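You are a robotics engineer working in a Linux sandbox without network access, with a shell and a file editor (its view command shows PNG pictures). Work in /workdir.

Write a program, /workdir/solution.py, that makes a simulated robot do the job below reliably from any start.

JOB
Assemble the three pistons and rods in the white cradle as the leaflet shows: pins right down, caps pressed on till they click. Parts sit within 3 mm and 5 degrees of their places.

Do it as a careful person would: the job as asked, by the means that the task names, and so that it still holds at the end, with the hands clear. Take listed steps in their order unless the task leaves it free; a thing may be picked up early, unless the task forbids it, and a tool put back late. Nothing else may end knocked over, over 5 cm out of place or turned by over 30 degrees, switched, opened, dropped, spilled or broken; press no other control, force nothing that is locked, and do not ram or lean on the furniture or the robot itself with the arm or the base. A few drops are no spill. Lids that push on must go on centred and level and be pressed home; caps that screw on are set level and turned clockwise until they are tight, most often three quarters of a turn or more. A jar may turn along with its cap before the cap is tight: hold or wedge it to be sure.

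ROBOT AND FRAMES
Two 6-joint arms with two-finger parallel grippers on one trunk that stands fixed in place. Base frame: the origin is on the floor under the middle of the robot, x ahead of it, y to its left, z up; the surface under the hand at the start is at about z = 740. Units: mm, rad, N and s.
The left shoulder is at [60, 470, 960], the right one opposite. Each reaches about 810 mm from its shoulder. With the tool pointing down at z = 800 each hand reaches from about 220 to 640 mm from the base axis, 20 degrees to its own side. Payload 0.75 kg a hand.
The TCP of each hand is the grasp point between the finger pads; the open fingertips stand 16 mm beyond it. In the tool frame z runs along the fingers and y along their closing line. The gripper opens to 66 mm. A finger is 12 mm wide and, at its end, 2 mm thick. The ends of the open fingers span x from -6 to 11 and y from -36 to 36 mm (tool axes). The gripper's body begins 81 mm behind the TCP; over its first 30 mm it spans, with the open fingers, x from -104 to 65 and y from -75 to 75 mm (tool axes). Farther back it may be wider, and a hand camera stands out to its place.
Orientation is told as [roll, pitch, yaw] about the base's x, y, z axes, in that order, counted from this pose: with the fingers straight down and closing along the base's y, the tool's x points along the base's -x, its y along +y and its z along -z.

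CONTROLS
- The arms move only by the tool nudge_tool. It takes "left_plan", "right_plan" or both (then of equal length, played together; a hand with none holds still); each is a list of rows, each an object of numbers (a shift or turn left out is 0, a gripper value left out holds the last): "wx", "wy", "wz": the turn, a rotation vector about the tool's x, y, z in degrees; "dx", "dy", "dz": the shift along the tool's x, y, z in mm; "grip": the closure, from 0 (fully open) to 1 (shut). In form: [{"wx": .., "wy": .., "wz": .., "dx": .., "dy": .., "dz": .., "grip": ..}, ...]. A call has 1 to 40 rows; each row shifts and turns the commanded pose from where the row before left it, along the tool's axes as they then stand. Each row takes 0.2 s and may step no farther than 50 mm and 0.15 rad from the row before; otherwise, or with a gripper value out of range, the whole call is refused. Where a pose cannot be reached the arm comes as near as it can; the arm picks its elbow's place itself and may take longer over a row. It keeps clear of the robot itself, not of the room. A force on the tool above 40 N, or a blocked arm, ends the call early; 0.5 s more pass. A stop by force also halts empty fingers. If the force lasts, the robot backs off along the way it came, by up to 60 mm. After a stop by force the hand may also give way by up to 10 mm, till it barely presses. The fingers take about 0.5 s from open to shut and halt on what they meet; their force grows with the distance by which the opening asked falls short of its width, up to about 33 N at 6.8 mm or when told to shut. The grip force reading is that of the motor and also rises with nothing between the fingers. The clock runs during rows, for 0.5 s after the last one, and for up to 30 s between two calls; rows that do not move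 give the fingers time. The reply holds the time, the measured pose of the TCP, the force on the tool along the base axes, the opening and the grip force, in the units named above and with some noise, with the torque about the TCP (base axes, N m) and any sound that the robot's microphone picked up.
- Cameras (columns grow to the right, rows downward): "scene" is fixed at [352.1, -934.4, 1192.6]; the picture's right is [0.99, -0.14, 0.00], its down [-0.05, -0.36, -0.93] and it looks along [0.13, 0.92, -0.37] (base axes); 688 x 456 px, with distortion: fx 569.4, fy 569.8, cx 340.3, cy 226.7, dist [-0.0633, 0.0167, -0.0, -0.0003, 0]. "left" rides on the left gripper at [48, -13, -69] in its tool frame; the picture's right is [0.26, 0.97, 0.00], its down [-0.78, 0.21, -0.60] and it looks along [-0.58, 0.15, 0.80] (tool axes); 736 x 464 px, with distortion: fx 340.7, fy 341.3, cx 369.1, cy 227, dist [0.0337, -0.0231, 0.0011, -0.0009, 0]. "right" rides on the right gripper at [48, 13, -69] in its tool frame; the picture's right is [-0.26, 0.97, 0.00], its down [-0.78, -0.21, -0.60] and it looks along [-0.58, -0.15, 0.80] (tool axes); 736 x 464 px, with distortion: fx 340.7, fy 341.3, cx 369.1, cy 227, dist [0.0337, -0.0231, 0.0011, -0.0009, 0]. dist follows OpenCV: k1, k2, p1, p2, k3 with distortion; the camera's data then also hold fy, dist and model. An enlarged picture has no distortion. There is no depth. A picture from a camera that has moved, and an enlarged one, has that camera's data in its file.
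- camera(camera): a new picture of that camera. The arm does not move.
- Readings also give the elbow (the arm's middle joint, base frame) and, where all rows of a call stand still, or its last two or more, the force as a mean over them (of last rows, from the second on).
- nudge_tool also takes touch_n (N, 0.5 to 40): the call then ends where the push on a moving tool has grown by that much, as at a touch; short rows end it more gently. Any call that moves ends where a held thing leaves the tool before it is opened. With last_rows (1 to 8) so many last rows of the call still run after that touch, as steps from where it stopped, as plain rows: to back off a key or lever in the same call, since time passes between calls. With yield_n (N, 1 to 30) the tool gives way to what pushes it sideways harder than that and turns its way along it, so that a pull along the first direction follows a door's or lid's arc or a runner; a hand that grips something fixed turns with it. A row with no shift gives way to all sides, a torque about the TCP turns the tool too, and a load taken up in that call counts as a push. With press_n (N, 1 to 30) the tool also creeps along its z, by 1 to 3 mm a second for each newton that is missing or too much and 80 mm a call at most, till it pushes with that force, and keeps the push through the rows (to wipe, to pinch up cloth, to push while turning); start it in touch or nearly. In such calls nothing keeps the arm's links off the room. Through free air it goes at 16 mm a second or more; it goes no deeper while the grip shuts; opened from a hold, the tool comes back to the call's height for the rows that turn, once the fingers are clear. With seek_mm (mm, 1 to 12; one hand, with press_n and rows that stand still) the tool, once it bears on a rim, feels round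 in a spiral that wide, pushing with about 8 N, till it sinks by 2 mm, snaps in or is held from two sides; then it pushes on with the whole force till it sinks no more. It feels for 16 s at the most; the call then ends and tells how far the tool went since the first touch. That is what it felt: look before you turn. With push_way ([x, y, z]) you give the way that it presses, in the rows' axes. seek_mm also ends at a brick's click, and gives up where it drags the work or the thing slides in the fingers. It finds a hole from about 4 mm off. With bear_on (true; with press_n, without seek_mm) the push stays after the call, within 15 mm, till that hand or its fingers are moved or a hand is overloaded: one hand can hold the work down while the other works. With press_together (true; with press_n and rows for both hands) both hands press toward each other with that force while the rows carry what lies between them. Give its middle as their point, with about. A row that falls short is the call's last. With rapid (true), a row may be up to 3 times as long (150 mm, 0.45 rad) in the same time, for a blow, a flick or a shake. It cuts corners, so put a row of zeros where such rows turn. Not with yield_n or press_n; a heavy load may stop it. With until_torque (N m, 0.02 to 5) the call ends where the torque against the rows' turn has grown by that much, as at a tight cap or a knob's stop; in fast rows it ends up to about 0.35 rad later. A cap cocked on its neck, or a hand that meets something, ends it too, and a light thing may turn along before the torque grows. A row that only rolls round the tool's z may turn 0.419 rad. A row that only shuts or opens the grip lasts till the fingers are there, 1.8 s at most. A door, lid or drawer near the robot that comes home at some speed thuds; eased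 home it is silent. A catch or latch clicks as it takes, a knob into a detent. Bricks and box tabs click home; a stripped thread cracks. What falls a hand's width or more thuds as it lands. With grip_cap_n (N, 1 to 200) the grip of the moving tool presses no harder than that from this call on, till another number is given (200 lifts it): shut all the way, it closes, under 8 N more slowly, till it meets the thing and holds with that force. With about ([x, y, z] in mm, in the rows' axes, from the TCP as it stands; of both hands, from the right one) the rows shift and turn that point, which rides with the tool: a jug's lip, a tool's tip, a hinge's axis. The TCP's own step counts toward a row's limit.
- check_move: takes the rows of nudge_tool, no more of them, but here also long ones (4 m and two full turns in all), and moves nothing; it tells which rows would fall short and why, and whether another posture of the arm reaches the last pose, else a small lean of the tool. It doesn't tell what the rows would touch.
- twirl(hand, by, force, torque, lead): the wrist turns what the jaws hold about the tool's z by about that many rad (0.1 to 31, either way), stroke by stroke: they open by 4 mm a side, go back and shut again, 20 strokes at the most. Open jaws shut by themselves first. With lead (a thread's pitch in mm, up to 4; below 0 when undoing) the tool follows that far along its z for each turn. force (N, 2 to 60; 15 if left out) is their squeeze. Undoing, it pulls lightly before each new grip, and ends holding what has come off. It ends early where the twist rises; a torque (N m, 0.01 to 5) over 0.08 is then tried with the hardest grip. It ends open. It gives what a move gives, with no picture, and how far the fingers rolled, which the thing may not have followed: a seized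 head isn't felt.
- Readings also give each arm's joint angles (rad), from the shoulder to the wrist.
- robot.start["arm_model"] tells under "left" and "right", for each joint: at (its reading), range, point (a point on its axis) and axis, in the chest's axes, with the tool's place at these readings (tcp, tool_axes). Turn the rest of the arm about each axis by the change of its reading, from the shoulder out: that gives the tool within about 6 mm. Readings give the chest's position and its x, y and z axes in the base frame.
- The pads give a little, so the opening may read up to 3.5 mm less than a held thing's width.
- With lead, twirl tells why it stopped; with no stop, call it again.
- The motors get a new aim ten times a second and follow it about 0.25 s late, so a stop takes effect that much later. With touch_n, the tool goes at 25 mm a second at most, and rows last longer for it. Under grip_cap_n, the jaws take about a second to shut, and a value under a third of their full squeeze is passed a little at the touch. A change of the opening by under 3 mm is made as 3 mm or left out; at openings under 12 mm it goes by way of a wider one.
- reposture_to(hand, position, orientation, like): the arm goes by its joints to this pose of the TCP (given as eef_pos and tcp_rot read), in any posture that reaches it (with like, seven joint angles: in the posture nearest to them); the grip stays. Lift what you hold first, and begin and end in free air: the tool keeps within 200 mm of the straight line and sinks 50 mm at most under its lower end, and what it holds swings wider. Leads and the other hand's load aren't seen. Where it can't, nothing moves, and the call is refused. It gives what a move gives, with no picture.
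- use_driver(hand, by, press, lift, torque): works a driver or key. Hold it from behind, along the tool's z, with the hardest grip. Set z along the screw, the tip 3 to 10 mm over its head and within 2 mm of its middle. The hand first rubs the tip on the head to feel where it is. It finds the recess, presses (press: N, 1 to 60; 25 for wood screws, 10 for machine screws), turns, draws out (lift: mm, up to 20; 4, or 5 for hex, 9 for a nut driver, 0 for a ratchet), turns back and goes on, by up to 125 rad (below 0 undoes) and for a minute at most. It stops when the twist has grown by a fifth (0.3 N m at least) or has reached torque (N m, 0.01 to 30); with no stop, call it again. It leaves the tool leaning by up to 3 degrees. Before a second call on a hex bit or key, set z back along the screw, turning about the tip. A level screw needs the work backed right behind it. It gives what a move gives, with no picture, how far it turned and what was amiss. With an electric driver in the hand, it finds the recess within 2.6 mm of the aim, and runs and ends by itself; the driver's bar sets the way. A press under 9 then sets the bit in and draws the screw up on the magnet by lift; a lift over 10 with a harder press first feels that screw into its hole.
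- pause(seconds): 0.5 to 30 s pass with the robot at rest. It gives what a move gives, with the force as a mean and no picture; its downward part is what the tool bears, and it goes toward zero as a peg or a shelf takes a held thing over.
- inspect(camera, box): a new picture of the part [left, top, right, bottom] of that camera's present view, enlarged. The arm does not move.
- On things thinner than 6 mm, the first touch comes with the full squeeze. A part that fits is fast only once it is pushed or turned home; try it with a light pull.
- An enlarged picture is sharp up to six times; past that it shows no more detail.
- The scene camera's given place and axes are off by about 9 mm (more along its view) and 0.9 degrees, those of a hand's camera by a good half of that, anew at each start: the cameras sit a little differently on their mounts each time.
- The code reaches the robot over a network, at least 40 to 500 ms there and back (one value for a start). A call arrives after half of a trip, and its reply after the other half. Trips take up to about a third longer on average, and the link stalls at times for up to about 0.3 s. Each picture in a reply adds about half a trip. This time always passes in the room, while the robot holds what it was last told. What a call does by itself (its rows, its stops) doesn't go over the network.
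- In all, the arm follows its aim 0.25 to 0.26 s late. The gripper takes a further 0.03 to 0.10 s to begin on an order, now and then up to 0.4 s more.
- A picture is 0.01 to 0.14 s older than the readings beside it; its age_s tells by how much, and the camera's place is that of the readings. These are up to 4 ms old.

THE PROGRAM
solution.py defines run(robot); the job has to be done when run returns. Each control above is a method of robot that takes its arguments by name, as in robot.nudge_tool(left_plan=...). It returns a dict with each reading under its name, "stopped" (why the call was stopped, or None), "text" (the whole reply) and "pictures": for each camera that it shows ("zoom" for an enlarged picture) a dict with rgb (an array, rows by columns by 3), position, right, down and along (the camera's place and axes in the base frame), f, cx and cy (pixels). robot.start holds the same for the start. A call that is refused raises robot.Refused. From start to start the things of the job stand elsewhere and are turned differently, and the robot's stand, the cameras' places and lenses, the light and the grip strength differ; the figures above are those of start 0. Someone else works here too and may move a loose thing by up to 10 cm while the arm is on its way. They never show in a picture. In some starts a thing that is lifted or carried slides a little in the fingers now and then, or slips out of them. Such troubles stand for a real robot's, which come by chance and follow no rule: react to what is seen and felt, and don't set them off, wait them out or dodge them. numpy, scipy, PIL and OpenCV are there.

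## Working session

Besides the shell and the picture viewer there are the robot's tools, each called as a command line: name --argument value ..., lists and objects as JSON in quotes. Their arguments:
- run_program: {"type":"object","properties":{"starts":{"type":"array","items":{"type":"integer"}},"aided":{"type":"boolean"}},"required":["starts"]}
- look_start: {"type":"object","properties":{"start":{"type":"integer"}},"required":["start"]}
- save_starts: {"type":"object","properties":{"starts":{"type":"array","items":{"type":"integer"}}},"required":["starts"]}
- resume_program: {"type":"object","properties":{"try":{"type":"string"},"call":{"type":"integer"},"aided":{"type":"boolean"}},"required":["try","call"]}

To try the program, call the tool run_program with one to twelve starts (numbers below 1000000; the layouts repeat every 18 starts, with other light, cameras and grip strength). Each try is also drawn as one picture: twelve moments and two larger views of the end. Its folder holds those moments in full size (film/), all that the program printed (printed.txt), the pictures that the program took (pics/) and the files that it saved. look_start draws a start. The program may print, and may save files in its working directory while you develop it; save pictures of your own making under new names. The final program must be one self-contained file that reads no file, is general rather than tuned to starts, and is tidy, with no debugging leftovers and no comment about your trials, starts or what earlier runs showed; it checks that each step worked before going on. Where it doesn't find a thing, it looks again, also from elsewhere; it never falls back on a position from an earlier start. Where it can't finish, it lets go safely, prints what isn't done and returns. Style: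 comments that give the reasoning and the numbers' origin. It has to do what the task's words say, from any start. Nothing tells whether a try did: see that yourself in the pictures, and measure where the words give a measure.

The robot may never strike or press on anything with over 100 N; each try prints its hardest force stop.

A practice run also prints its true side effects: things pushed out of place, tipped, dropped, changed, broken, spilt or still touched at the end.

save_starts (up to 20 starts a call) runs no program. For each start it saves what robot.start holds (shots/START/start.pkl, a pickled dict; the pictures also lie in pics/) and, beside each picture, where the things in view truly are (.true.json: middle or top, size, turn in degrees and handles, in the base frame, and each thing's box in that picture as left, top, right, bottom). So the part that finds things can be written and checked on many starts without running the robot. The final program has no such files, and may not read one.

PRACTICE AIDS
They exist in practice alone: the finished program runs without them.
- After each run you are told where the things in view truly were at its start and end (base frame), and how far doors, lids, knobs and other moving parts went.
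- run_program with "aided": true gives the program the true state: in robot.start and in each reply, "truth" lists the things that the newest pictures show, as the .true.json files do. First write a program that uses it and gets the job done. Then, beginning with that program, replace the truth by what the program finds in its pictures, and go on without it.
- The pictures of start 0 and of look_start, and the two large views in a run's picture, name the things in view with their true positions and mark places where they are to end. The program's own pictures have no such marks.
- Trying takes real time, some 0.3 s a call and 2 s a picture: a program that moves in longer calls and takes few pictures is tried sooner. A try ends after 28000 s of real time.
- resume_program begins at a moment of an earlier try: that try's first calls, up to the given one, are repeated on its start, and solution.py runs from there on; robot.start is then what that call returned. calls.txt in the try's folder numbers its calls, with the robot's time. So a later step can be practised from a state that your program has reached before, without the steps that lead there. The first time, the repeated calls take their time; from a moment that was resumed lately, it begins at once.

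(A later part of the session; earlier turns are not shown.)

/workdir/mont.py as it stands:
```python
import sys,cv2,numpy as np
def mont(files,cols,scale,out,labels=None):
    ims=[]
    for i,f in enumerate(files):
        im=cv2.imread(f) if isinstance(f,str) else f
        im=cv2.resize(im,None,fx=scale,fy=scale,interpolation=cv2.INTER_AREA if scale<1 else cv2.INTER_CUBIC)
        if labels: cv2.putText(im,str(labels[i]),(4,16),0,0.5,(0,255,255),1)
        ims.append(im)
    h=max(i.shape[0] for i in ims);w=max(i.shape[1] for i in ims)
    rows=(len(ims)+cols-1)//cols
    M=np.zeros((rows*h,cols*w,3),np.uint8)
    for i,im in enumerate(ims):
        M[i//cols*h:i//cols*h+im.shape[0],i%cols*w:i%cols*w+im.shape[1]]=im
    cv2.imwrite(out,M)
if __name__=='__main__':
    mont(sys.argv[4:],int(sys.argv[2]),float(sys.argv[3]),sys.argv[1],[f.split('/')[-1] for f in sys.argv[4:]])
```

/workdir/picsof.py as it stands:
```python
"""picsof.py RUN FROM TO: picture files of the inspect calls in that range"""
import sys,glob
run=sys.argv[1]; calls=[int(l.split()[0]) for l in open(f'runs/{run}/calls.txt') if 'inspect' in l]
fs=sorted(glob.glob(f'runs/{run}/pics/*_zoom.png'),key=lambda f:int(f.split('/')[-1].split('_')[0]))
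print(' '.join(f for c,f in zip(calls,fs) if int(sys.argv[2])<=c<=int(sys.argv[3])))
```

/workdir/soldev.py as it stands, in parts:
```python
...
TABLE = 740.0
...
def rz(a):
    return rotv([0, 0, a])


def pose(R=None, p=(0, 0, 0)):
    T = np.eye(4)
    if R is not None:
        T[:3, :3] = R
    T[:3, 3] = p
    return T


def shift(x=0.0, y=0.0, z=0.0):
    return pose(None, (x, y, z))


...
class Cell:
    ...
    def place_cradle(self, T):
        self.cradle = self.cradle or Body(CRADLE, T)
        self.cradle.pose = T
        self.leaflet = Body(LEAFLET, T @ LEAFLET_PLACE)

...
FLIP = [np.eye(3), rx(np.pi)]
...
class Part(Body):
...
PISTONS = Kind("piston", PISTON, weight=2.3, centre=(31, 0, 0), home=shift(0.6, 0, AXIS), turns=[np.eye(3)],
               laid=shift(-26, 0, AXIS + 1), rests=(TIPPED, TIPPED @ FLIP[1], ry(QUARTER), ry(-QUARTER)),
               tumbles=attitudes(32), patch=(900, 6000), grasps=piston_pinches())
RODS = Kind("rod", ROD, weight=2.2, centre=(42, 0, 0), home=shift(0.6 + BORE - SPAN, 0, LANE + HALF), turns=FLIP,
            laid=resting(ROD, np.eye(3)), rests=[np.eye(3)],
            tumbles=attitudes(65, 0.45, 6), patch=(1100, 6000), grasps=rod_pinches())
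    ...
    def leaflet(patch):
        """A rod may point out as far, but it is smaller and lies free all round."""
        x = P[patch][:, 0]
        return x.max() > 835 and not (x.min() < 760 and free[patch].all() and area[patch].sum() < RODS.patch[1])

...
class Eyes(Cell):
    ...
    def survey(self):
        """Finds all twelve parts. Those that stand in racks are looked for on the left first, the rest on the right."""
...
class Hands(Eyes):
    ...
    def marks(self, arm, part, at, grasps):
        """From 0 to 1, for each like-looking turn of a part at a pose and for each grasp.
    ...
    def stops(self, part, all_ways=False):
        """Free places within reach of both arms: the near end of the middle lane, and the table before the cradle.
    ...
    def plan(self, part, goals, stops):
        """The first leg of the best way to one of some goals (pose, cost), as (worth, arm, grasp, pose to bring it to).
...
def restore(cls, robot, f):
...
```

run_program --starts '[228,229,230,231,232,233,234,235,236,237,238,239]'

```text
start 228: the program ran to its end; ended at 1092 s after 928 calls; force stops 0; side effects: none; picture: runs/083_start228/film.png
truly, at the start (base frame, mm): piston middle [585.0, 408.0, 779.0], turned -85.0 degrees; connecting rod middle [662.0, -161.0, 748.0], turned -82.0 degrees; gudgeon pin middle [457.0, 334.0, 763.0], turned -85.0 degrees; piston middle [592.0, 318.0, 779.0], turned -85.0 degrees; connecting rod middle [684.0, -266.0, 748.0], turned -108.0 degrees; gudgeon pin middle [461.0, 287.0, 763.0], turned -85.0 degrees; piston middle [600.0, 228.0, 779.0], turned -85.0 degrees; connecting rod middle [645.0, -391.0, 748.0], turned -105.0 degrees; gudgeon pin middle [465.0, 239.0, 763.0], turned -85.0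 degrees; big-end cap middle [553.0, -199.0, 748.0], turned -68.0 degrees; big-end cap middle [474.0, -304.0, 748.0], turned -76.0 degrees; big-end cap middle [523.0, -299.0, 748.0], turned -91.0 degrees
truly, at the end (base frame, mm): piston middle [647.0, -70.0, 779.0], turned -85.0 degrees; connecting rod middle [570.0, 106.0, 778.0], turned -85.0 degrees; gudgeon pin middle [635.0, 20.0, 780.0], turned 11.0 degrees; piston middle [631.0, 111.0, 779.0], turned -85.0 degrees; connecting rod middle [586.0, -75.0, 778.0], turned -86.0 degrees; gudgeon pin middle [643.0, -70.0, 780.0], turned 173.0 degrees; piston middle [639.0, 21.0, 779.0], turned -85.0 degrees; connecting rod middle [578.0, 16.0, 778.0], turned -86.0 degrees; gudgeon pin middle [628.0, 111.0, 780.0], turned -143.0 degrees; big-end cap middle [512.0, 101.0, 779.0], turned -85.0 degrees; big-end cap middle [519.0, 11.0, 779.0], turned -86.0 degrees; big-end cap middle [527.0, -79.0, 779.0], turned -86.0 degrees
All twelve parts were seen to sit, and each cap clicked.

start 229: the program ran to its end; ended at 1339 s after 1032 calls; force stops 0; side effects: none; picture: runs/083_start229/film.png
truly, at the start (base frame, mm): piston middle [612.0, 366.0, 779.0], turned -89.0 degrees; connecting rod middle [597.0, -230.0, 748.0], turned -85.0 degrees; gudgeon pin middle [479.0, 301.0, 763.0], turned -89.0 degrees; piston middle [614.0, 276.0, 779.0], turned -89.0 degrees; connecting rod middle [676.0, -323.0, 748.0], turned -86.0 degrees; gudgeon pin middle [481.0, 253.0, 763.0], turned -89.0 degrees; piston middle [616.0, 186.0, 779.0], turned -89.0 degrees; connecting rod middle [614.0, -449.0, 748.0], turned -99.0 degrees; gudgeon pin middle [482.0, 205.0, 763.0], turned -89.0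 degrees; big-end cap middle [381.0, -124.0, 748.0], turned -127.0 degrees; big-end cap middle [488.0, -273.0, 748.0], turned -97.0 degrees; big-end cap middle [543.0, -319.0, 748.0], turned -93.0 degrees
truly, at the end (base frame, mm): piston middle [644.0, -113.0, 779.0], turned -89.0 degrees; connecting rod middle [579.0, 65.0, 778.0], turned -88.0 degrees; gudgeon pin middle [638.0, -24.0, 780.0], turned 57.0 degrees; piston middle [640.0, 67.0, 779.0], turned -89.0 degrees; connecting rod middle [583.0, -115.0, 778.0], turned -88.0 degrees; gudgeon pin middle [641.0, -113.0, 780.0], turned -80.0 degrees; piston middle [642.0, -24.0, 779.0], turned -89.0 degrees; connecting rod middle [581.0, -25.0, 778.0], turned -88.0 degrees; gudgeon pin middle [636.0, 67.0, 780.0], turned -122.0 degrees; big-end cap middle [520.0, 62.0, 779.0], turned -88.0 degrees; big-end cap middle [524.0, -118.0, 779.0], turned -88.0 degrees; big-end cap middle [522.0, -28.0, 779.0], turned -88.0 degrees
All twelve parts were seen to sit, and each cap clicked.

start 230: the program ran to its end; ended at 1308 s after 925 calls; force stops 0; side effects: none; picture: runs/083_start230/film.png
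truly, at the start (base frame, mm): piston middle [583.0, 380.0, 779.0], turned -85.0 degrees; connecting rod middle [632.0, -219.0, 748.0], turned -97.0 degrees; gudgeon pin middle [454.0, 307.0, 763.0], turned -85.0 degrees; piston middle [590.0, 290.0, 779.0], turned -85.0 degrees; connecting rod middle [677.0, -319.0, 748.0], turned -86.0 degrees; gudgeon pin middle [459.0, 259.0, 763.0], turned -85.0 degrees; piston middle [598.0, 200.0, 779.0], turned -85.0 degrees; connecting rod middle [656.0, -439.0, 748.0], turned -78.0 degrees; gudgeon pin middle [463.0, 211.0, 763.0], turned -85.0 degrees; big-end cap middle [383.0, -195.0, 748.0], turned -83.0 degrees; big-end cap middle [424.0, -271.0, 748.0], turned -101.0 degrees; big-end cap middle [504.0, -342.0, 748.0], turned -53.0 degrees
truly, at the end (base frame, mm): piston middle [644.0, -97.0, 779.0], turned -85.0 degrees; connecting rod middle [568.0, 78.0, 778.0], turned -85.0 degrees; gudgeon pin middle [633.0, -8.0, 780.0], turned -53.0 degrees; piston middle [629.0, 83.0, 779.0], turned -85.0 degrees; connecting rod middle [583.0, -102.0, 778.0], turned -86.0 degrees; gudgeon pin middle [640.0, -97.0, 780.0], turned 174.0 degrees; piston middle [636.0, -8.0, 779.0], turned -85.0 degrees; connecting rod middle [576.0, -12.0, 778.0], turned -86.0 degrees; gudgeon pin middle [625.0, 83.0, 780.0], turned -120.0 degrees; big-end cap middle [509.0, 72.0, 779.0], turned -85.0 degrees; big-end cap middle [524.0, -106.0, 779.0], turned -86.0 degrees; big-end cap middle [517.0, -16.0, 779.0], turned -86.0 degrees
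All twelve parts were seen to sit, and each cap clicked.

start 231: the program ran to its end; ended at 1455 s after 989 calls; force stops 0; side effects: none; picture: runs/083_start231/film.png
truly, at the start (base frame, mm): piston middle [585.0, 372.0, 779.0], turned -87.0 degrees; connecting rod middle [609.0, -229.0, 748.0], turned -96.0 degrees; gudgeon pin middle [454.0, 303.0, 763.0], turned -87.0 degrees; piston middle [590.0, 282.0, 779.0], turned -87.0 degrees; connecting rod middle [593.0, -315.0, 748.0], turned -87.0 degrees; gudgeon pin middle [457.0, 255.0, 763.0], turned -87.0 degrees; piston middle [595.0, 192.0, 779.0], turned -87.0 degrees; connecting rod middle [628.0, -399.0, 748.0], turned -89.0 degrees; gudgeon pin middle [460.0, 207.0, 763.0], turned -87.0 degrees; big-end cap middle [495.0, -245.0, 748.0], turned -89.0 degrees; big-end cap middle [415.0, -222.0, 748.0], turned -101.0 degrees; big-end cap middle [429.0, -345.0, 748.0], turned -93.0 degrees
truly, at the end (base frame, mm): piston middle [632.0, -105.0, 779.0], turned -87.0 degrees; connecting rod middle [561.0, 71.0, 778.0], turned -87.0 degrees; gudgeon pin middle [623.0, -15.0, 780.0], turned 176.0 degrees; piston middle [622.0, 73.0, 779.0], turned -87.0 degrees; connecting rod middle [571.0, -110.0, 779.0], turned -86.0 degrees; gudgeon pin middle [628.0, -105.0, 780.0], turned 143.0 degrees; piston middle [627.0, -15.0, 779.0], turned -87.0 degrees; connecting rod middle [566.0, -20.0, 778.0], turned -86.0 degrees; gudgeon pin middle [619.0, 73.0, 780.0], turned 14.0 degrees; big-end cap middle [512.0, -114.0, 779.0], turned -86.0 degrees; big-end cap middle [502.0, 68.0, 779.0], turned -87.0 degrees; big-end cap middle [507.0, -24.0, 779.0], turned -86.0 degrees
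All twelve parts were seen to sit, and each cap clicked.

start 232: the program ran to its end; ended at 5692 s after 2356 calls; force stops 0; side effects: none; picture: runs/083_start232/film.png
truly, at the start (base frame, mm): piston middle [618.0, 362.0, 779.0], turned -90.0 degrees; connecting rod middle [669.0, -225.0, 748.0], turned -82.0 degrees; gudgeon pin middle [485.0, 298.0, 763.0], turned -90.0 degrees; piston middle [619.0, 272.0, 779.0], turned -90.0 degrees; connecting rod middle [593.0, -320.0, 748.0], turned -90.0 degrees; gudgeon pin middle [485.0, 250.0, 763.0], turned -90.0 degrees; piston middle [620.0, 182.0, 779.0], turned -90.0 degrees; connecting rod middle [638.0, -424.0, 748.0], turned -95.0 degrees; gudgeon pin middle [486.0, 202.0, 763.0], turned -90.0 degrees; big-end cap middle [343.0, -102.0, 748.0], turned -122.0 degrees; big-end cap middle [402.0, -197.0, 748.0], turned -113.0 degrees; big-end cap middle [477.0, -424.0, 748.0], turned -107.0 degrees
truly, at the end (base frame, mm): piston middle [641.0, 61.0, 779.0], turned -90.0 degrees; connecting rod middle [669.0, -225.0, 748.0], turned -82.0 degrees; gudgeon pin middle [485.0, 298.0, 763.0], turned -90.0 degrees; piston middle [641.0, -29.0, 779.0], turned -89.0 degrees; connecting rod middle [593.0, -320.0, 748.0], turned -90.0 degrees; gudgeon pin middle [485.0, 250.0, 763.0], turned -90.0 degrees; piston middle [771.0, -126.0, 766.0], turned -132.0 degrees; connecting rod middle [638.0, -424.0, 748.0], turned -95.0 degrees; gudgeon pin middle [486.0, 202.0, 763.0], turned -90.0 degrees; big-end cap middle [343.0, -102.0, 748.0], turned -122.0 degrees; big-end cap middle [402.0, -197.0, 748.0], turned -113.0 degrees; big-end cap middle [477.0, -424.0, 748.0], turned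 -107.0 degrees
Stopped: gave up on a piston: a piston is not to be found.
Not done: right piston, left rod, right rod, middle rod, left pin, right pin, middle pin, left cap, right cap, middle cap.

start 233: the program ran to its end; ended at 3923 s after 1586 calls; force stops 0; side effects: none; picture: runs/083_start233/film.png
truly, at the start (base frame, mm): piston middle [608.0, 348.0, 779.0], turned -90.0 degrees; connecting rod middle [641.0, -241.0, 748.0], turned -71.0 degrees; gudgeon pin middle [474.0, 287.0, 763.0], turned -90.0 degrees; piston middle [608.0, 258.0, 779.0], turned -90.0 degrees; connecting rod middle [594.0, -349.0, 748.0], turned -84.0 degrees; gudgeon pin middle [474.0, 239.0, 763.0], turned -90.0 degrees; piston middle [608.0, 168.0, 779.0], turned -90.0 degrees; connecting rod middle [692.0, -456.0, 748.0], turned -79.0 degrees; gudgeon pin middle [474.0, 191.0, 763.0], turned -90.0 degrees; big-end cap middle [388.0, -219.0, 748.0], turned -63.0 degrees; big-end cap middle [462.0, -297.0, 748.0], turned -117.0 degrees; big-end cap middle [387.0, -373.0, 748.0], turned -81.0 degrees
truly, at the end (base frame, mm): piston middle [629.0, -131.0, 779.0], turned -90.0 degrees; connecting rod middle [568.0, 47.0, 778.0], turned -91.0 degrees; gudgeon pin middle [474.0, 287.0, 763.0], turned -90.0 degrees; piston middle [629.0, 48.0, 779.0], turned -91.0 degrees; connecting rod middle [565.0, -131.0, 778.0], turned -90.0 degrees; gudgeon pin middle [474.0, 239.0, 763.0], turned -90.0 degrees; piston middle [629.0, -42.0, 779.0], turned -90.0 degrees; connecting rod middle [568.0, -42.0, 778.0], turned -90.0 degrees; gudgeon pin middle [587.0, 2.0, 756.0], turned -81.0 degrees; big-end cap middle [388.0, -219.0, 748.0], turned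 -63.0 degrees; big-end cap middle [462.0, -297.0, 748.0], turned -117.0 degrees; big-end cap middle [387.0, -373.0, 748.0], turned -81.0 degrees
Stopped: gave up on a pin: no hand can take the pin where it lies.
Not done: left pin, right pin, middle pin, left cap, right cap, middle cap.

start 234: the program ran to its end; ended at 1413 s after 946 calls; force stops 1, the hardest at 52 N; side effects: none; picture: runs/083_start234/film.png
truly, at the start (base frame, mm): piston middle [571.0, 422.0, 779.0], turned -83.0 degrees; connecting rod middle [641.0, -169.0, 748.0], turned -83.0 degrees; gudgeon pin middle [445.0, 344.0, 763.0], turned -83.0 degrees; piston middle [582.0, 332.0, 779.0], turned -83.0 degrees; connecting rod middle [696.0, -252.0, 748.0], turned -97.0 degrees; gudgeon pin middle [451.0, 296.0, 763.0], turned -83.0 degrees; piston middle [593.0, 243.0, 779.0], turned -83.0 degrees; connecting rod middle [640.0, -375.0, 748.0], turned -62.0 degrees; gudgeon pin middle [457.0, 249.0, 763.0], turned -83.0 degrees; big-end cap middle [388.0, -166.0, 748.0], turned -94.0 degrees; big-end cap middle [579.0, -249.0, 748.0], turned -90.0 degrees; big-end cap middle [518.0, -374.0, 748.0], turned -107.0 degrees
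truly, at the end (base frame, mm): piston middle [650.0, -53.0, 779.0], turned -83.0 degrees; connecting rod middle [567.0, 118.0, 778.0], turned -83.0 degrees; gudgeon pin middle [635.0, 37.0, 780.0], turned 15.0 degrees; piston middle [628.0, 125.0, 779.0], turned -83.0 degrees; connecting rod middle [589.0, -60.0, 778.0], turned -84.0 degrees; gudgeon pin middle [646.0, -54.0, 780.0], turned 153.0 degrees; piston middle [639.0, 37.0, 779.0], turned -83.0 degrees; connecting rod middle [578.0, 30.0, 778.0], turned -83.0 degrees; big-end cap middle [509.0, 111.0, 779.0], turned -83.0 degrees; big-end cap middle [530.0, -66.0, 779.0], turned -84.0 degrees; big-end cap middle [519.0, 24.0, 779.0], turned -83.0 degrees
All twelve parts were seen to sit, and each cap clicked.

start 235: the program ran to its end; ended at 1156 s after 982 calls; force stops 0; side effects: none; picture: runs/083_start235/film.png
truly, at the start (base frame, mm): piston middle [609.0, 351.0, 779.0], turned -89.0 degrees; connecting rod middle [645.0, -235.0, 748.0], turned -85.0 degrees; gudgeon pin middle [476.0, 285.0, 763.0], turned -89.0 degrees; piston middle [611.0, 261.0, 779.0], turned -89.0 degrees; connecting rod middle [597.0, -333.0, 748.0], turned -97.0 degrees; gudgeon pin middle [478.0, 237.0, 763.0], turned -89.0 degrees; piston middle [613.0, 171.0, 779.0], turned -89.0 degrees; connecting rod middle [584.0, -414.0, 748.0], turned -89.0 degrees; gudgeon pin middle [479.0, 189.0, 763.0], turned -89.0 degrees; big-end cap middle [453.0, -233.0, 748.0], turned -110.0 degrees; big-end cap middle [529.0, -245.0, 748.0], turned -100.0 degrees; big-end cap middle [374.0, -412.0, 748.0], turned -72.0 degrees
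truly, at the end (base frame, mm): piston middle [642.0, -128.0, 779.0], turned -89.0 degrees; connecting rod middle [576.0, 51.0, 778.0], turned -89.0 degrees; gudgeon pin middle [636.0, -38.0, 780.0], turned 143.0 degrees; piston middle [637.0, 52.0, 779.0], turned -89.0 degrees; connecting rod middle [581.0, -129.0, 779.0], turned -89.0 degrees; gudgeon pin middle [638.0, -128.0, 780.0], turned 36.0 degrees; piston middle [640.0, -38.0, 779.0], turned -89.0 degrees; connecting rod middle [578.0, -39.0, 778.0], turned -89.0 degrees; gudgeon pin middle [634.0, 52.0, 780.0], turned -146.0 degrees; big-end cap middle [517.0, 49.0, 779.0], turned -89.0 degrees; big-end cap middle [522.0, -131.0, 779.0], turned -89.0 degrees; big-end cap middle [519.0, -41.0, 779.0], turned -89.0 degrees
All twelve parts were seen to sit, and each cap clicked.

start 236: the program ran to its end; ended at 1495 s after 1034 calls; force stops 0; side effects: none; picture: runs/083_start236/film.png
truly, at the start (base frame, mm): piston middle [603.0, 352.0, 779.0], turned -88.0 degrees; connecting rod middle [605.0, -254.0, 748.0], turned -88.0 degrees; gudgeon pin middle [472.0, 286.0, 763.0], turned -88.0 degrees; piston middle [607.0, 262.0, 779.0], turned -88.0 degrees; connecting rod middle [659.0, -333.0, 748.0], turned -79.0 degrees; gudgeon pin middle [473.0, 238.0, 763.0], turned -88.0 degrees; piston middle [610.0, 172.0, 779.0], turned -88.0 degrees; connecting rod middle [696.0, -438.0, 748.0], turned -106.0 degrees; gudgeon pin middle [475.0, 190.0, 763.0], turned -88.0 degrees; big-end cap middle [430.0, -273.0, 748.0], turned -82.0 degrees; big-end cap middle [376.0, -311.0, 748.0], turned -72.0 degrees; big-end cap middle [546.0, -431.0, 748.0], turned -92.0 degrees
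truly, at the end (base frame, mm): piston middle [641.0, -127.0, 779.0], turned -88.0 degrees; connecting rod middle [574.0, 51.0, 778.0], turned -89.0 degrees; gudgeon pin middle [634.0, -36.0, 780.0], turned 171.0 degrees; piston middle [635.0, 52.0, 779.0], turned -88.0 degrees; connecting rod middle [580.0, -129.0, 778.0], turned -89.0 degrees; gudgeon pin middle [637.0, -127.0, 780.0], turned -173.0 degrees; piston middle [638.0, -36.0, 779.0], turned -88.0 degrees; connecting rod middle [577.0, -38.0, 778.0], turned -88.0 degrees; gudgeon pin middle [631.0, 52.0, 780.0], turned -122.0 degrees; big-end cap middle [515.0, 50.0, 779.0], turned -89.0 degrees; big-end cap middle [521.0, -130.0, 779.0], turned -89.0 degrees; big-end cap middle [518.0, -40.0, 779.0], turned -88.0 degrees
All twelve parts were seen to sit, and each cap clicked.

start 237: the program ran to its end; ended at 1280 s after 957 calls; force stops 0; side effects: none; picture: runs/083_start237/film.png
truly, at the start (base frame, mm): piston middle [580.0, 373.0, 779.0], turned -86.0 degrees; connecting rod middle [625.0, -225.0, 748.0], turned -92.0 degrees; gudgeon pin middle [452.0, 301.0, 763.0], turned -86.0 degrees; piston middle [587.0, 283.0, 779.0], turned -86.0 degrees; connecting rod middle [678.0, -309.0, 748.0], turned -85.0 degrees; gudgeon pin middle [455.0, 253.0, 763.0], turned -86.0 degrees; piston middle [594.0, 193.0, 779.0], turned -86.0 degrees; connecting rod middle [671.0, -435.0, 748.0], turned -83.0 degrees; gudgeon pin middle [459.0, 205.0, 763.0], turned -86.0 degrees; big-end cap middle [474.0, -212.0, 748.0], turned -97.0 degrees; big-end cap middle [411.0, -297.0, 748.0], turned -93.0 degrees; big-end cap middle [531.0, -323.0, 748.0], turned -67.0 degrees
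truly, at the end (base frame, mm): piston middle [638.0, -104.0, 779.0], turned -86.0 degrees; connecting rod middle [564.0, 70.0, 778.0], turned -85.0 degrees; gudgeon pin middle [628.0, -14.0, 780.0], turned -52.0 degrees; piston middle [625.0, 75.0, 779.0], turned -86.0 degrees; connecting rod middle [577.0, -108.0, 778.0], turned -86.0 degrees; gudgeon pin middle [635.0, -105.0, 780.0], turned -75.0 degrees; piston middle [631.0, -14.0, 779.0], turned -86.0 degrees; connecting rod middle [571.0, -18.0, 778.0], turned -86.0 degrees; gudgeon pin middle [621.0, 74.0, 780.0], turned -123.0 degrees; big-end cap middle [505.0, 65.0, 779.0], turned -85.0 degrees; big-end cap middle [519.0, -113.0, 779.0], turned -86.0 degrees; big-end cap middle [512.0, -23.0, 779.0], turned -86.0 degrees
All twelve parts were seen to sit, and each cap clicked.

start 238: the program ran to its end; ended at 1393 s after 1005 calls; force stops 0; side effects: none; picture: runs/083_start238/film.png
truly, at the start (base frame, mm): piston middle [594.0, 374.0, 779.0], turned -85.0 degrees; connecting rod middle [689.0, -226.0, 748.0], turned -84.0 degrees; gudgeon pin middle [465.0, 301.0, 763.0], turned -85.0 degrees; piston middle [601.0, 284.0, 779.0], turned -85.0 degrees; connecting rod middle [634.0, -316.0, 748.0], turned -90.0 degrees; gudgeon pin middle [469.0, 253.0, 763.0], turned -85.0 degrees; piston middle [609.0, 194.0, 779.0], turned -85.0 degrees; connecting rod middle [665.0, -447.0, 748.0], turned -89.0 degrees; gudgeon pin middle [473.0, 205.0, 763.0], turned -85.0 degrees; big-end cap middle [400.0, -168.0, 748.0], turned -108.0 degrees; big-end cap middle [515.0, -319.0, 748.0], turned -51.0 degrees; big-end cap middle [459.0, -318.0, 748.0], turned -83.0 degrees
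truly, at the end (base frame, mm): piston middle [655.0, -102.0, 779.0], turned -85.0 degrees; connecting rod middle [579.0, 70.0, 778.0], turned -85.0 degrees; gudgeon pin middle [644.0, -12.0, 780.0], turned -152.0 degrees; piston middle [640.0, 76.0, 779.0], turned -85.0 degrees; connecting rod middle [594.0, -107.0, 778.0], turned -85.0 degrees; gudgeon pin middle [651.0, -103.0, 780.0], turned 173.0 degrees; piston middle [647.0, -12.0, 779.0], turned -85.0 degrees; connecting rod middle [586.0, -17.0, 778.0], turned -85.0 degrees; gudgeon pin middle [636.0, 75.0, 780.0], turned 10.0 degrees; big-end cap middle [520.0, 65.0, 779.0], turned -85.0 degrees; big-end cap middle [528.0, -22.0, 779.0], turned -85.0 degrees; big-end cap middle [535.0, -112.0, 779.0], turned -85.0 degrees
All twelve parts were seen to sit, and each cap clicked.

start 239: the program ran to its end; ended at 1369 s after 971 calls; force stops 0; side effects: none; picture: runs/083_start239/film.png
truly, at the start (base frame, mm): piston middle [596.0, 362.0, 779.0], turned -88.0 degrees; connecting rod middle [596.0, -248.0, 748.0], turned -83.0 degrees; gudgeon pin middle [464.0, 294.0, 763.0], turned -88.0 degrees; piston middle [599.0, 272.0, 779.0], turned -88.0 degrees; connecting rod middle [643.0, -334.0, 748.0], turned -85.0 degrees; gudgeon pin middle [466.0, 246.0, 763.0], turned -88.0 degrees; piston middle [603.0, 182.0, 779.0], turned -88.0 degrees; connecting rod middle [664.0, -430.0, 748.0], turned -81.0 degrees; gudgeon pin middle [468.0, 198.0, 763.0], turned -88.0 degrees; big-end cap middle [392.0, -117.0, 748.0], turned -100.0 degrees; big-end cap middle [524.0, -364.0, 748.0], turned -89.0 degrees; big-end cap middle [393.0, -335.0, 748.0], turned -73.0 degrees
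truly, at the end (base frame, mm): piston middle [636.0, -117.0, 779.0], turned -88.0 degrees; connecting rod middle [567.0, 61.0, 778.0], turned -88.0 degrees; gudgeon pin middle [628.0, -27.0, 780.0], turned 169.0 degrees; piston middle [628.0, 63.0, 779.0], turned -88.0 degrees; connecting rod middle [575.0, -120.0, 778.0], turned -88.0 degrees; gudgeon pin middle [632.0, -117.0, 780.0], turned -75.0 degrees; piston middle [632.0, -26.0, 779.0], turned -88.0 degrees; connecting rod middle [571.0, -29.0, 778.0], turned -88.0 degrees; gudgeon pin middle [625.0, 63.0, 780.0], turned 19.0 degrees; big-end cap middle [516.0, -122.0, 779.0], turned -88.0 degrees; big-end cap middle [512.0, -32.0, 779.0], turned -88.0 degrees; big-end cap middle [508.0, 59.0, 779.0], turned -88.0 degrees
All twelve parts were seen to sit, and each cap clicked.
```

```bash
cd /workdir; for s in $(seq 228 239); do echo -n "$s: "; grep reposture runs/083_start$s/calls.txt | awk '$1>2{printf "%s ",$1}'; echo; done; a=$(grep reposture runs/083_start232/calls.txt | awk '$1>2{print $1}' | tail -1); python3 mont.py /tmp/a.png 4 0.45 $(python3 picsof.py 083_start232 $((a-22)) $((a+22)) | cut -d' ' -f1-16); b=$(grep reposture runs/083_start233/calls.txt | awk '$1>2{print $1}' | tail -1); python3 mont.py /tmp/b.png 4 0.45 $(python3 picsof.py 083_start233 $((b-12)) $((b+30)) | cut -d' ' -f1-24)
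```

```text
228: 
229: 538 
230: 
231: 569 
232: 116 
233: 558 
234: 700 915 
235: 
236: 252 442 
237: 
238: 230 
239: 
```

View /tmp/a.png

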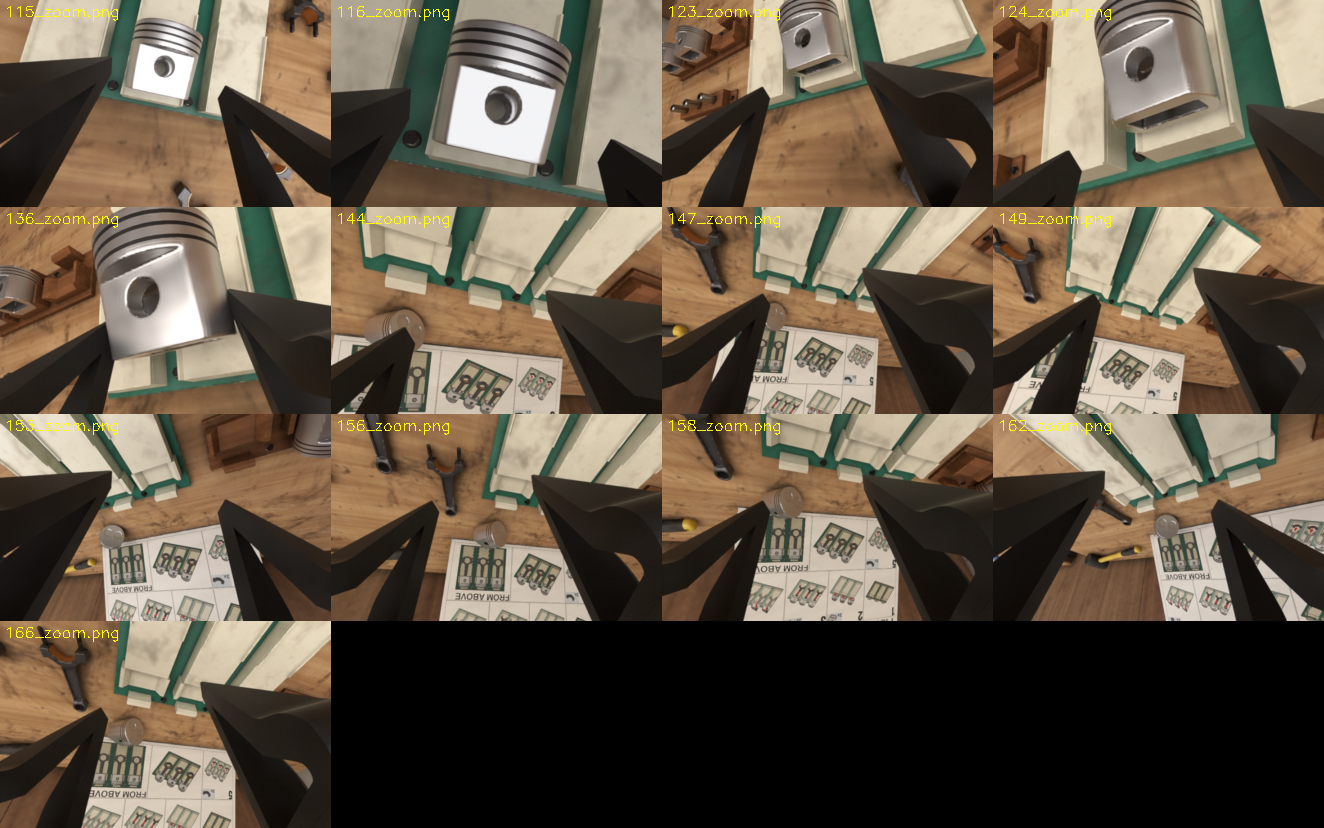

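View /tmp/b.png

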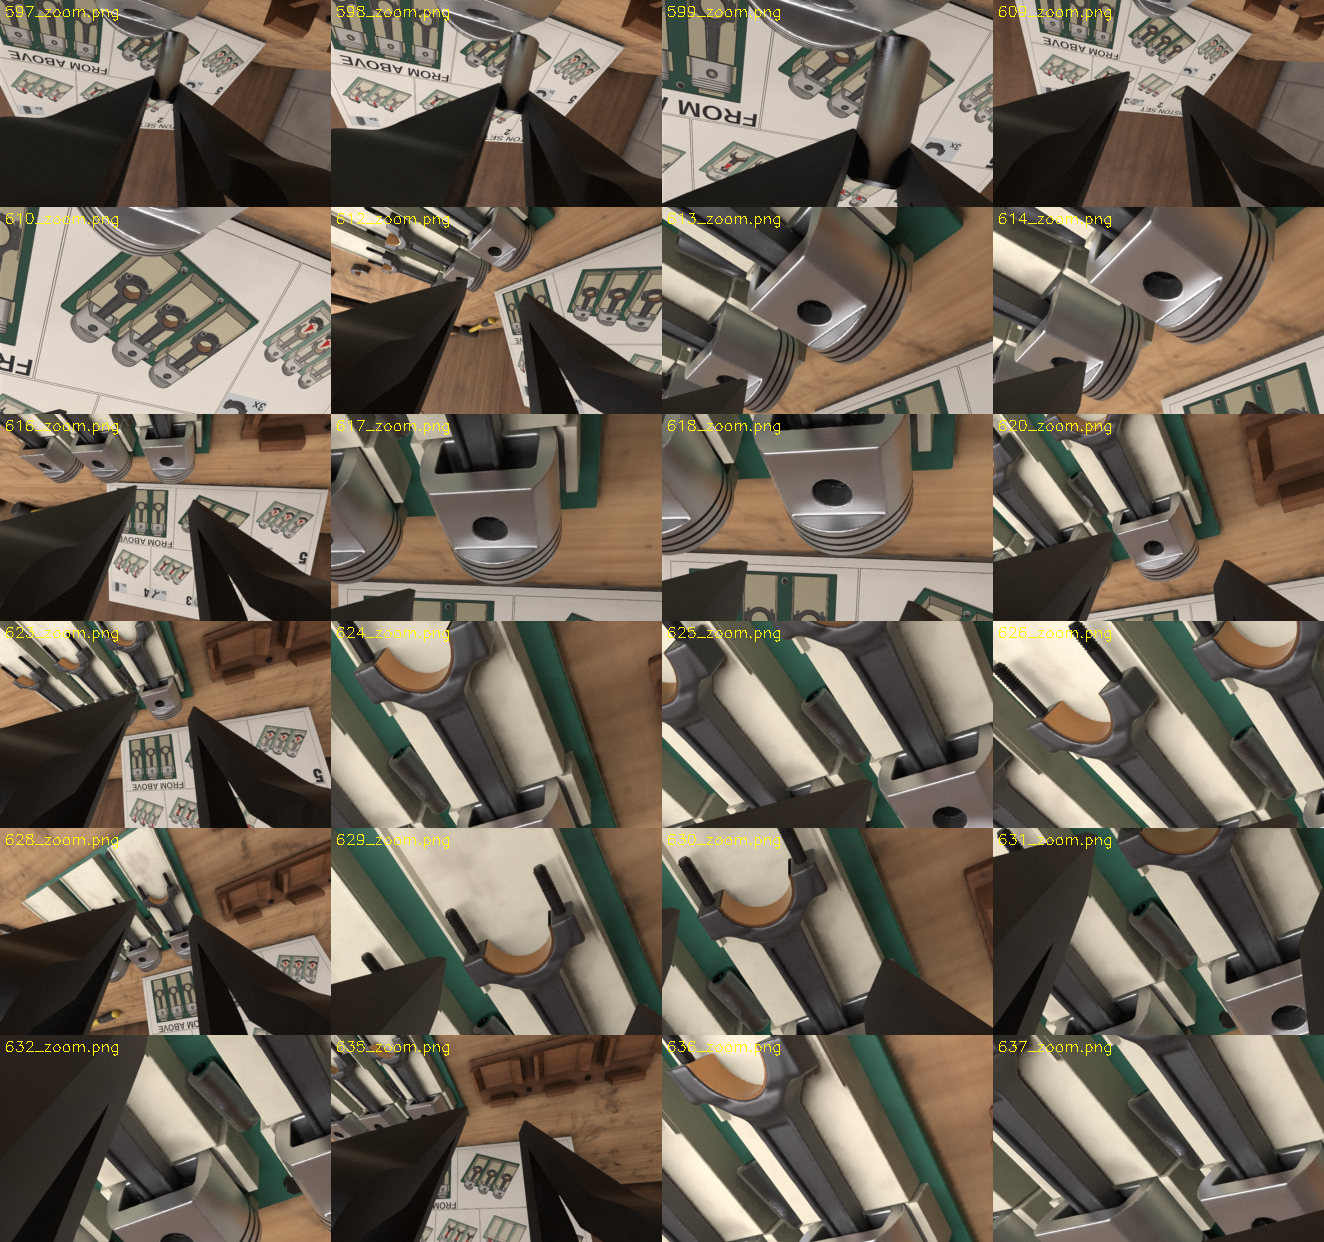

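```bash
cd /workdir; cat > t64.py <<'E'
from soldev import *; import soldev as S, glob, sys
class R: start={}
S.log=lambda *a:None
job=restore(Job,R,glob.glob('runs/078_start227/ck_*survey.pkl')[0])
job.place_cradle(shift(-3,15)@job.cradle.pose)
for r in job.parts:
    if r.kind is RODS: r.pose=shift(-5,21)@r.pose
p=next(p for p in job.parts if p.kind is PISTONS); base=job.leaflet.pose
for back in (0,70,85,95):
    job.leaflet.pose=shift(back)@base
    for yaw in (-42,48,0):
        p.pose=pose(rz(np.radians(yaw)),(771,-126,TABLE))@PISTONS.rests[3]; p.unsure=True
        goals=[(T@pose(R_),0) for T in job.stops(p) for R_ in FLIP]
        w,arm,g,goal=job.plan(p,goals,job.stops(p)+job.stops(p,True))
        print(back,yaw,'foot %.0f'%job.leaflet.pose[0,3],'worth %.3f here %.2f'%(w,job.marks(job.arms[1],p,p.pose,PISTONS.grasps).max()),arm.name,'tilt %.0f'%np.degrees(np.arccos(-(p.pose@g[0])[2,2])),flush=True)
E
timeout 100 python3 t64.py; sed -n '690,704p;905,918p' runs/083_start234/calls.txt | tr '\n' ';'; python3 mont.py /tmp/a.png 4 0.45 $(python3 picsof.py 083_start234 680 716) $(python3 picsof.py 083_start234 880 946)
```

```text
0 -42 foot 695 worth -0.000 here -0.00 left tilt 90
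0 48 foot 695 worth -0.000 here -0.00 left tilt 90
0 0 foot 695 worth -0.000 here -0.00 left tilt 90
70 -42 foot 765 worth -0.000 here -0.00 left tilt 90
70 48 foot 765 worth -0.000 here -0.00 left tilt 90
70 0 foot 765 worth -0.000 here -0.00 left tilt 90
85 -42 foot 780 worth -0.000 here -0.00 left tilt 90
85 48 foot 780 worth -0.000 here -0.00 left tilt 90
690 1070.0 s nudge_tool;691 1071.0 s nudge_tool;692 1072.0 s nudge_tool;693 1073.0 s nudge_tool;694 1074.0 s nudge_tool;695 1075.2 s nudge_tool;696 1076.3 s nudge_tool;697 1077.4 s nudge_tool;698 1079.2 s nudge_tool;699 1082.6 s nudge_tool;700 1083.6 s reposture_to;701 1085.4 s nudge_tool;702 1086.9 s nudge_tool;703 1090.8 s nudge_tool;704 1091.1 s inspect;905 1352.7 s inspect;906 1354.0 s nudge_tool;907 1355.0 s nudge_tool;908 1356.0 s nudge_tool;909 1357.1 s nudge_tool;910 1358.1 s nudge_tool;911 1359.2 s nudge_tool;912 1360.2 s nudge_tool;913 1361.2 s nudge_tool;914 1362.5 s nudge_tool;915 1363.6 s reposture_to;916 1372.7 s nudge_tool;917 1374.5 s nudge_tool;918 1374.8 s inspect;
```

View /tmp/a.png

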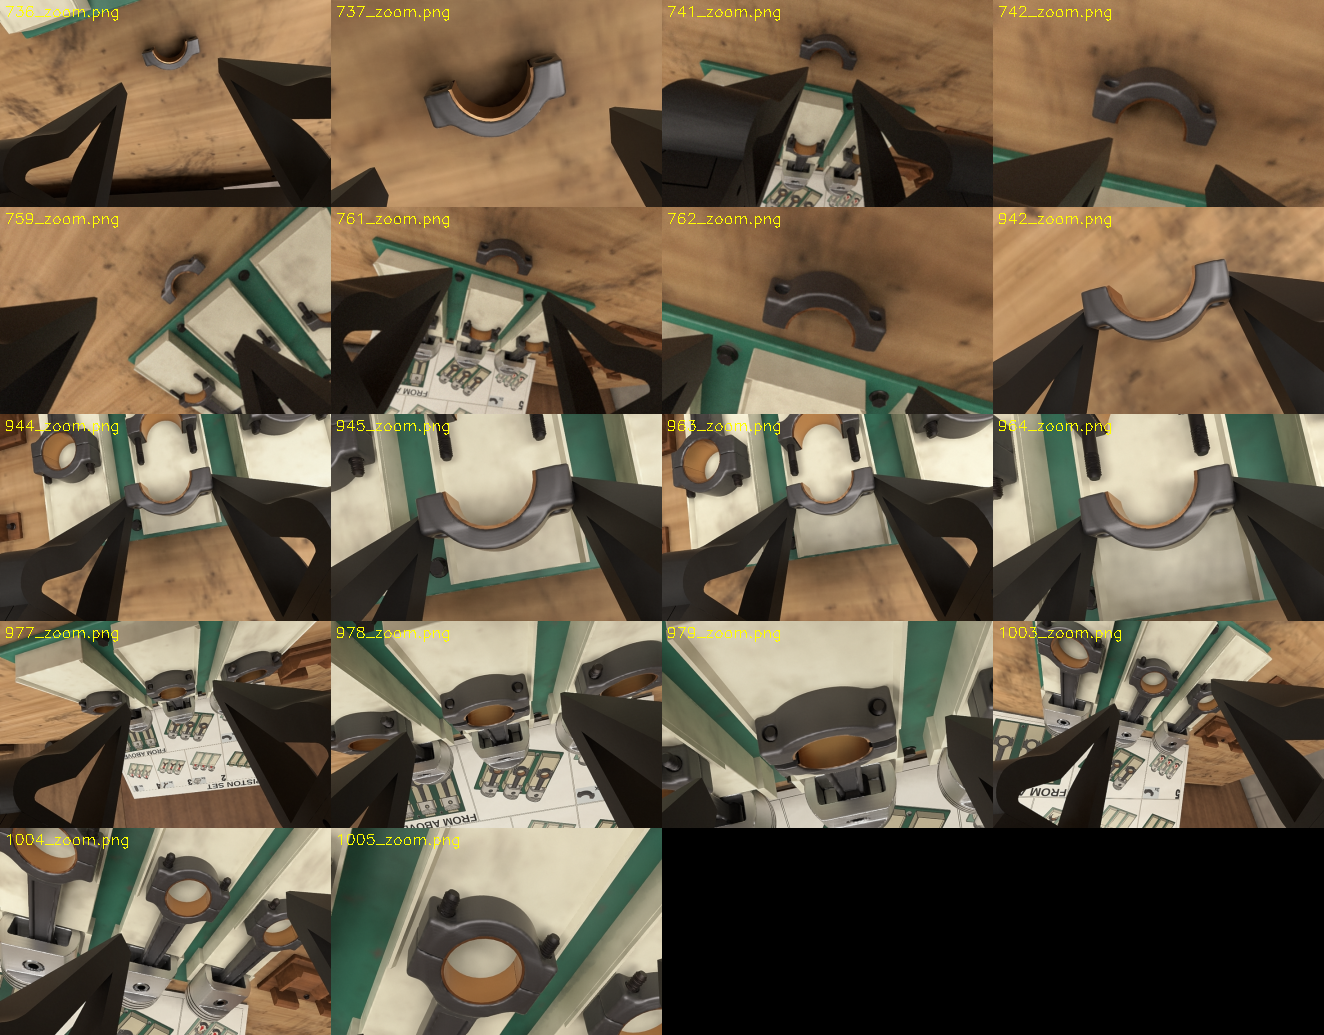

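```bash
cd /workdir; md5sum solution.py final_v7.py
```

```text
d26f2f20f070b98c78757c3a9f9987fd  solution.py
d26f2f20f070b98c78757c3a9f9987fd  final_v7.py
```

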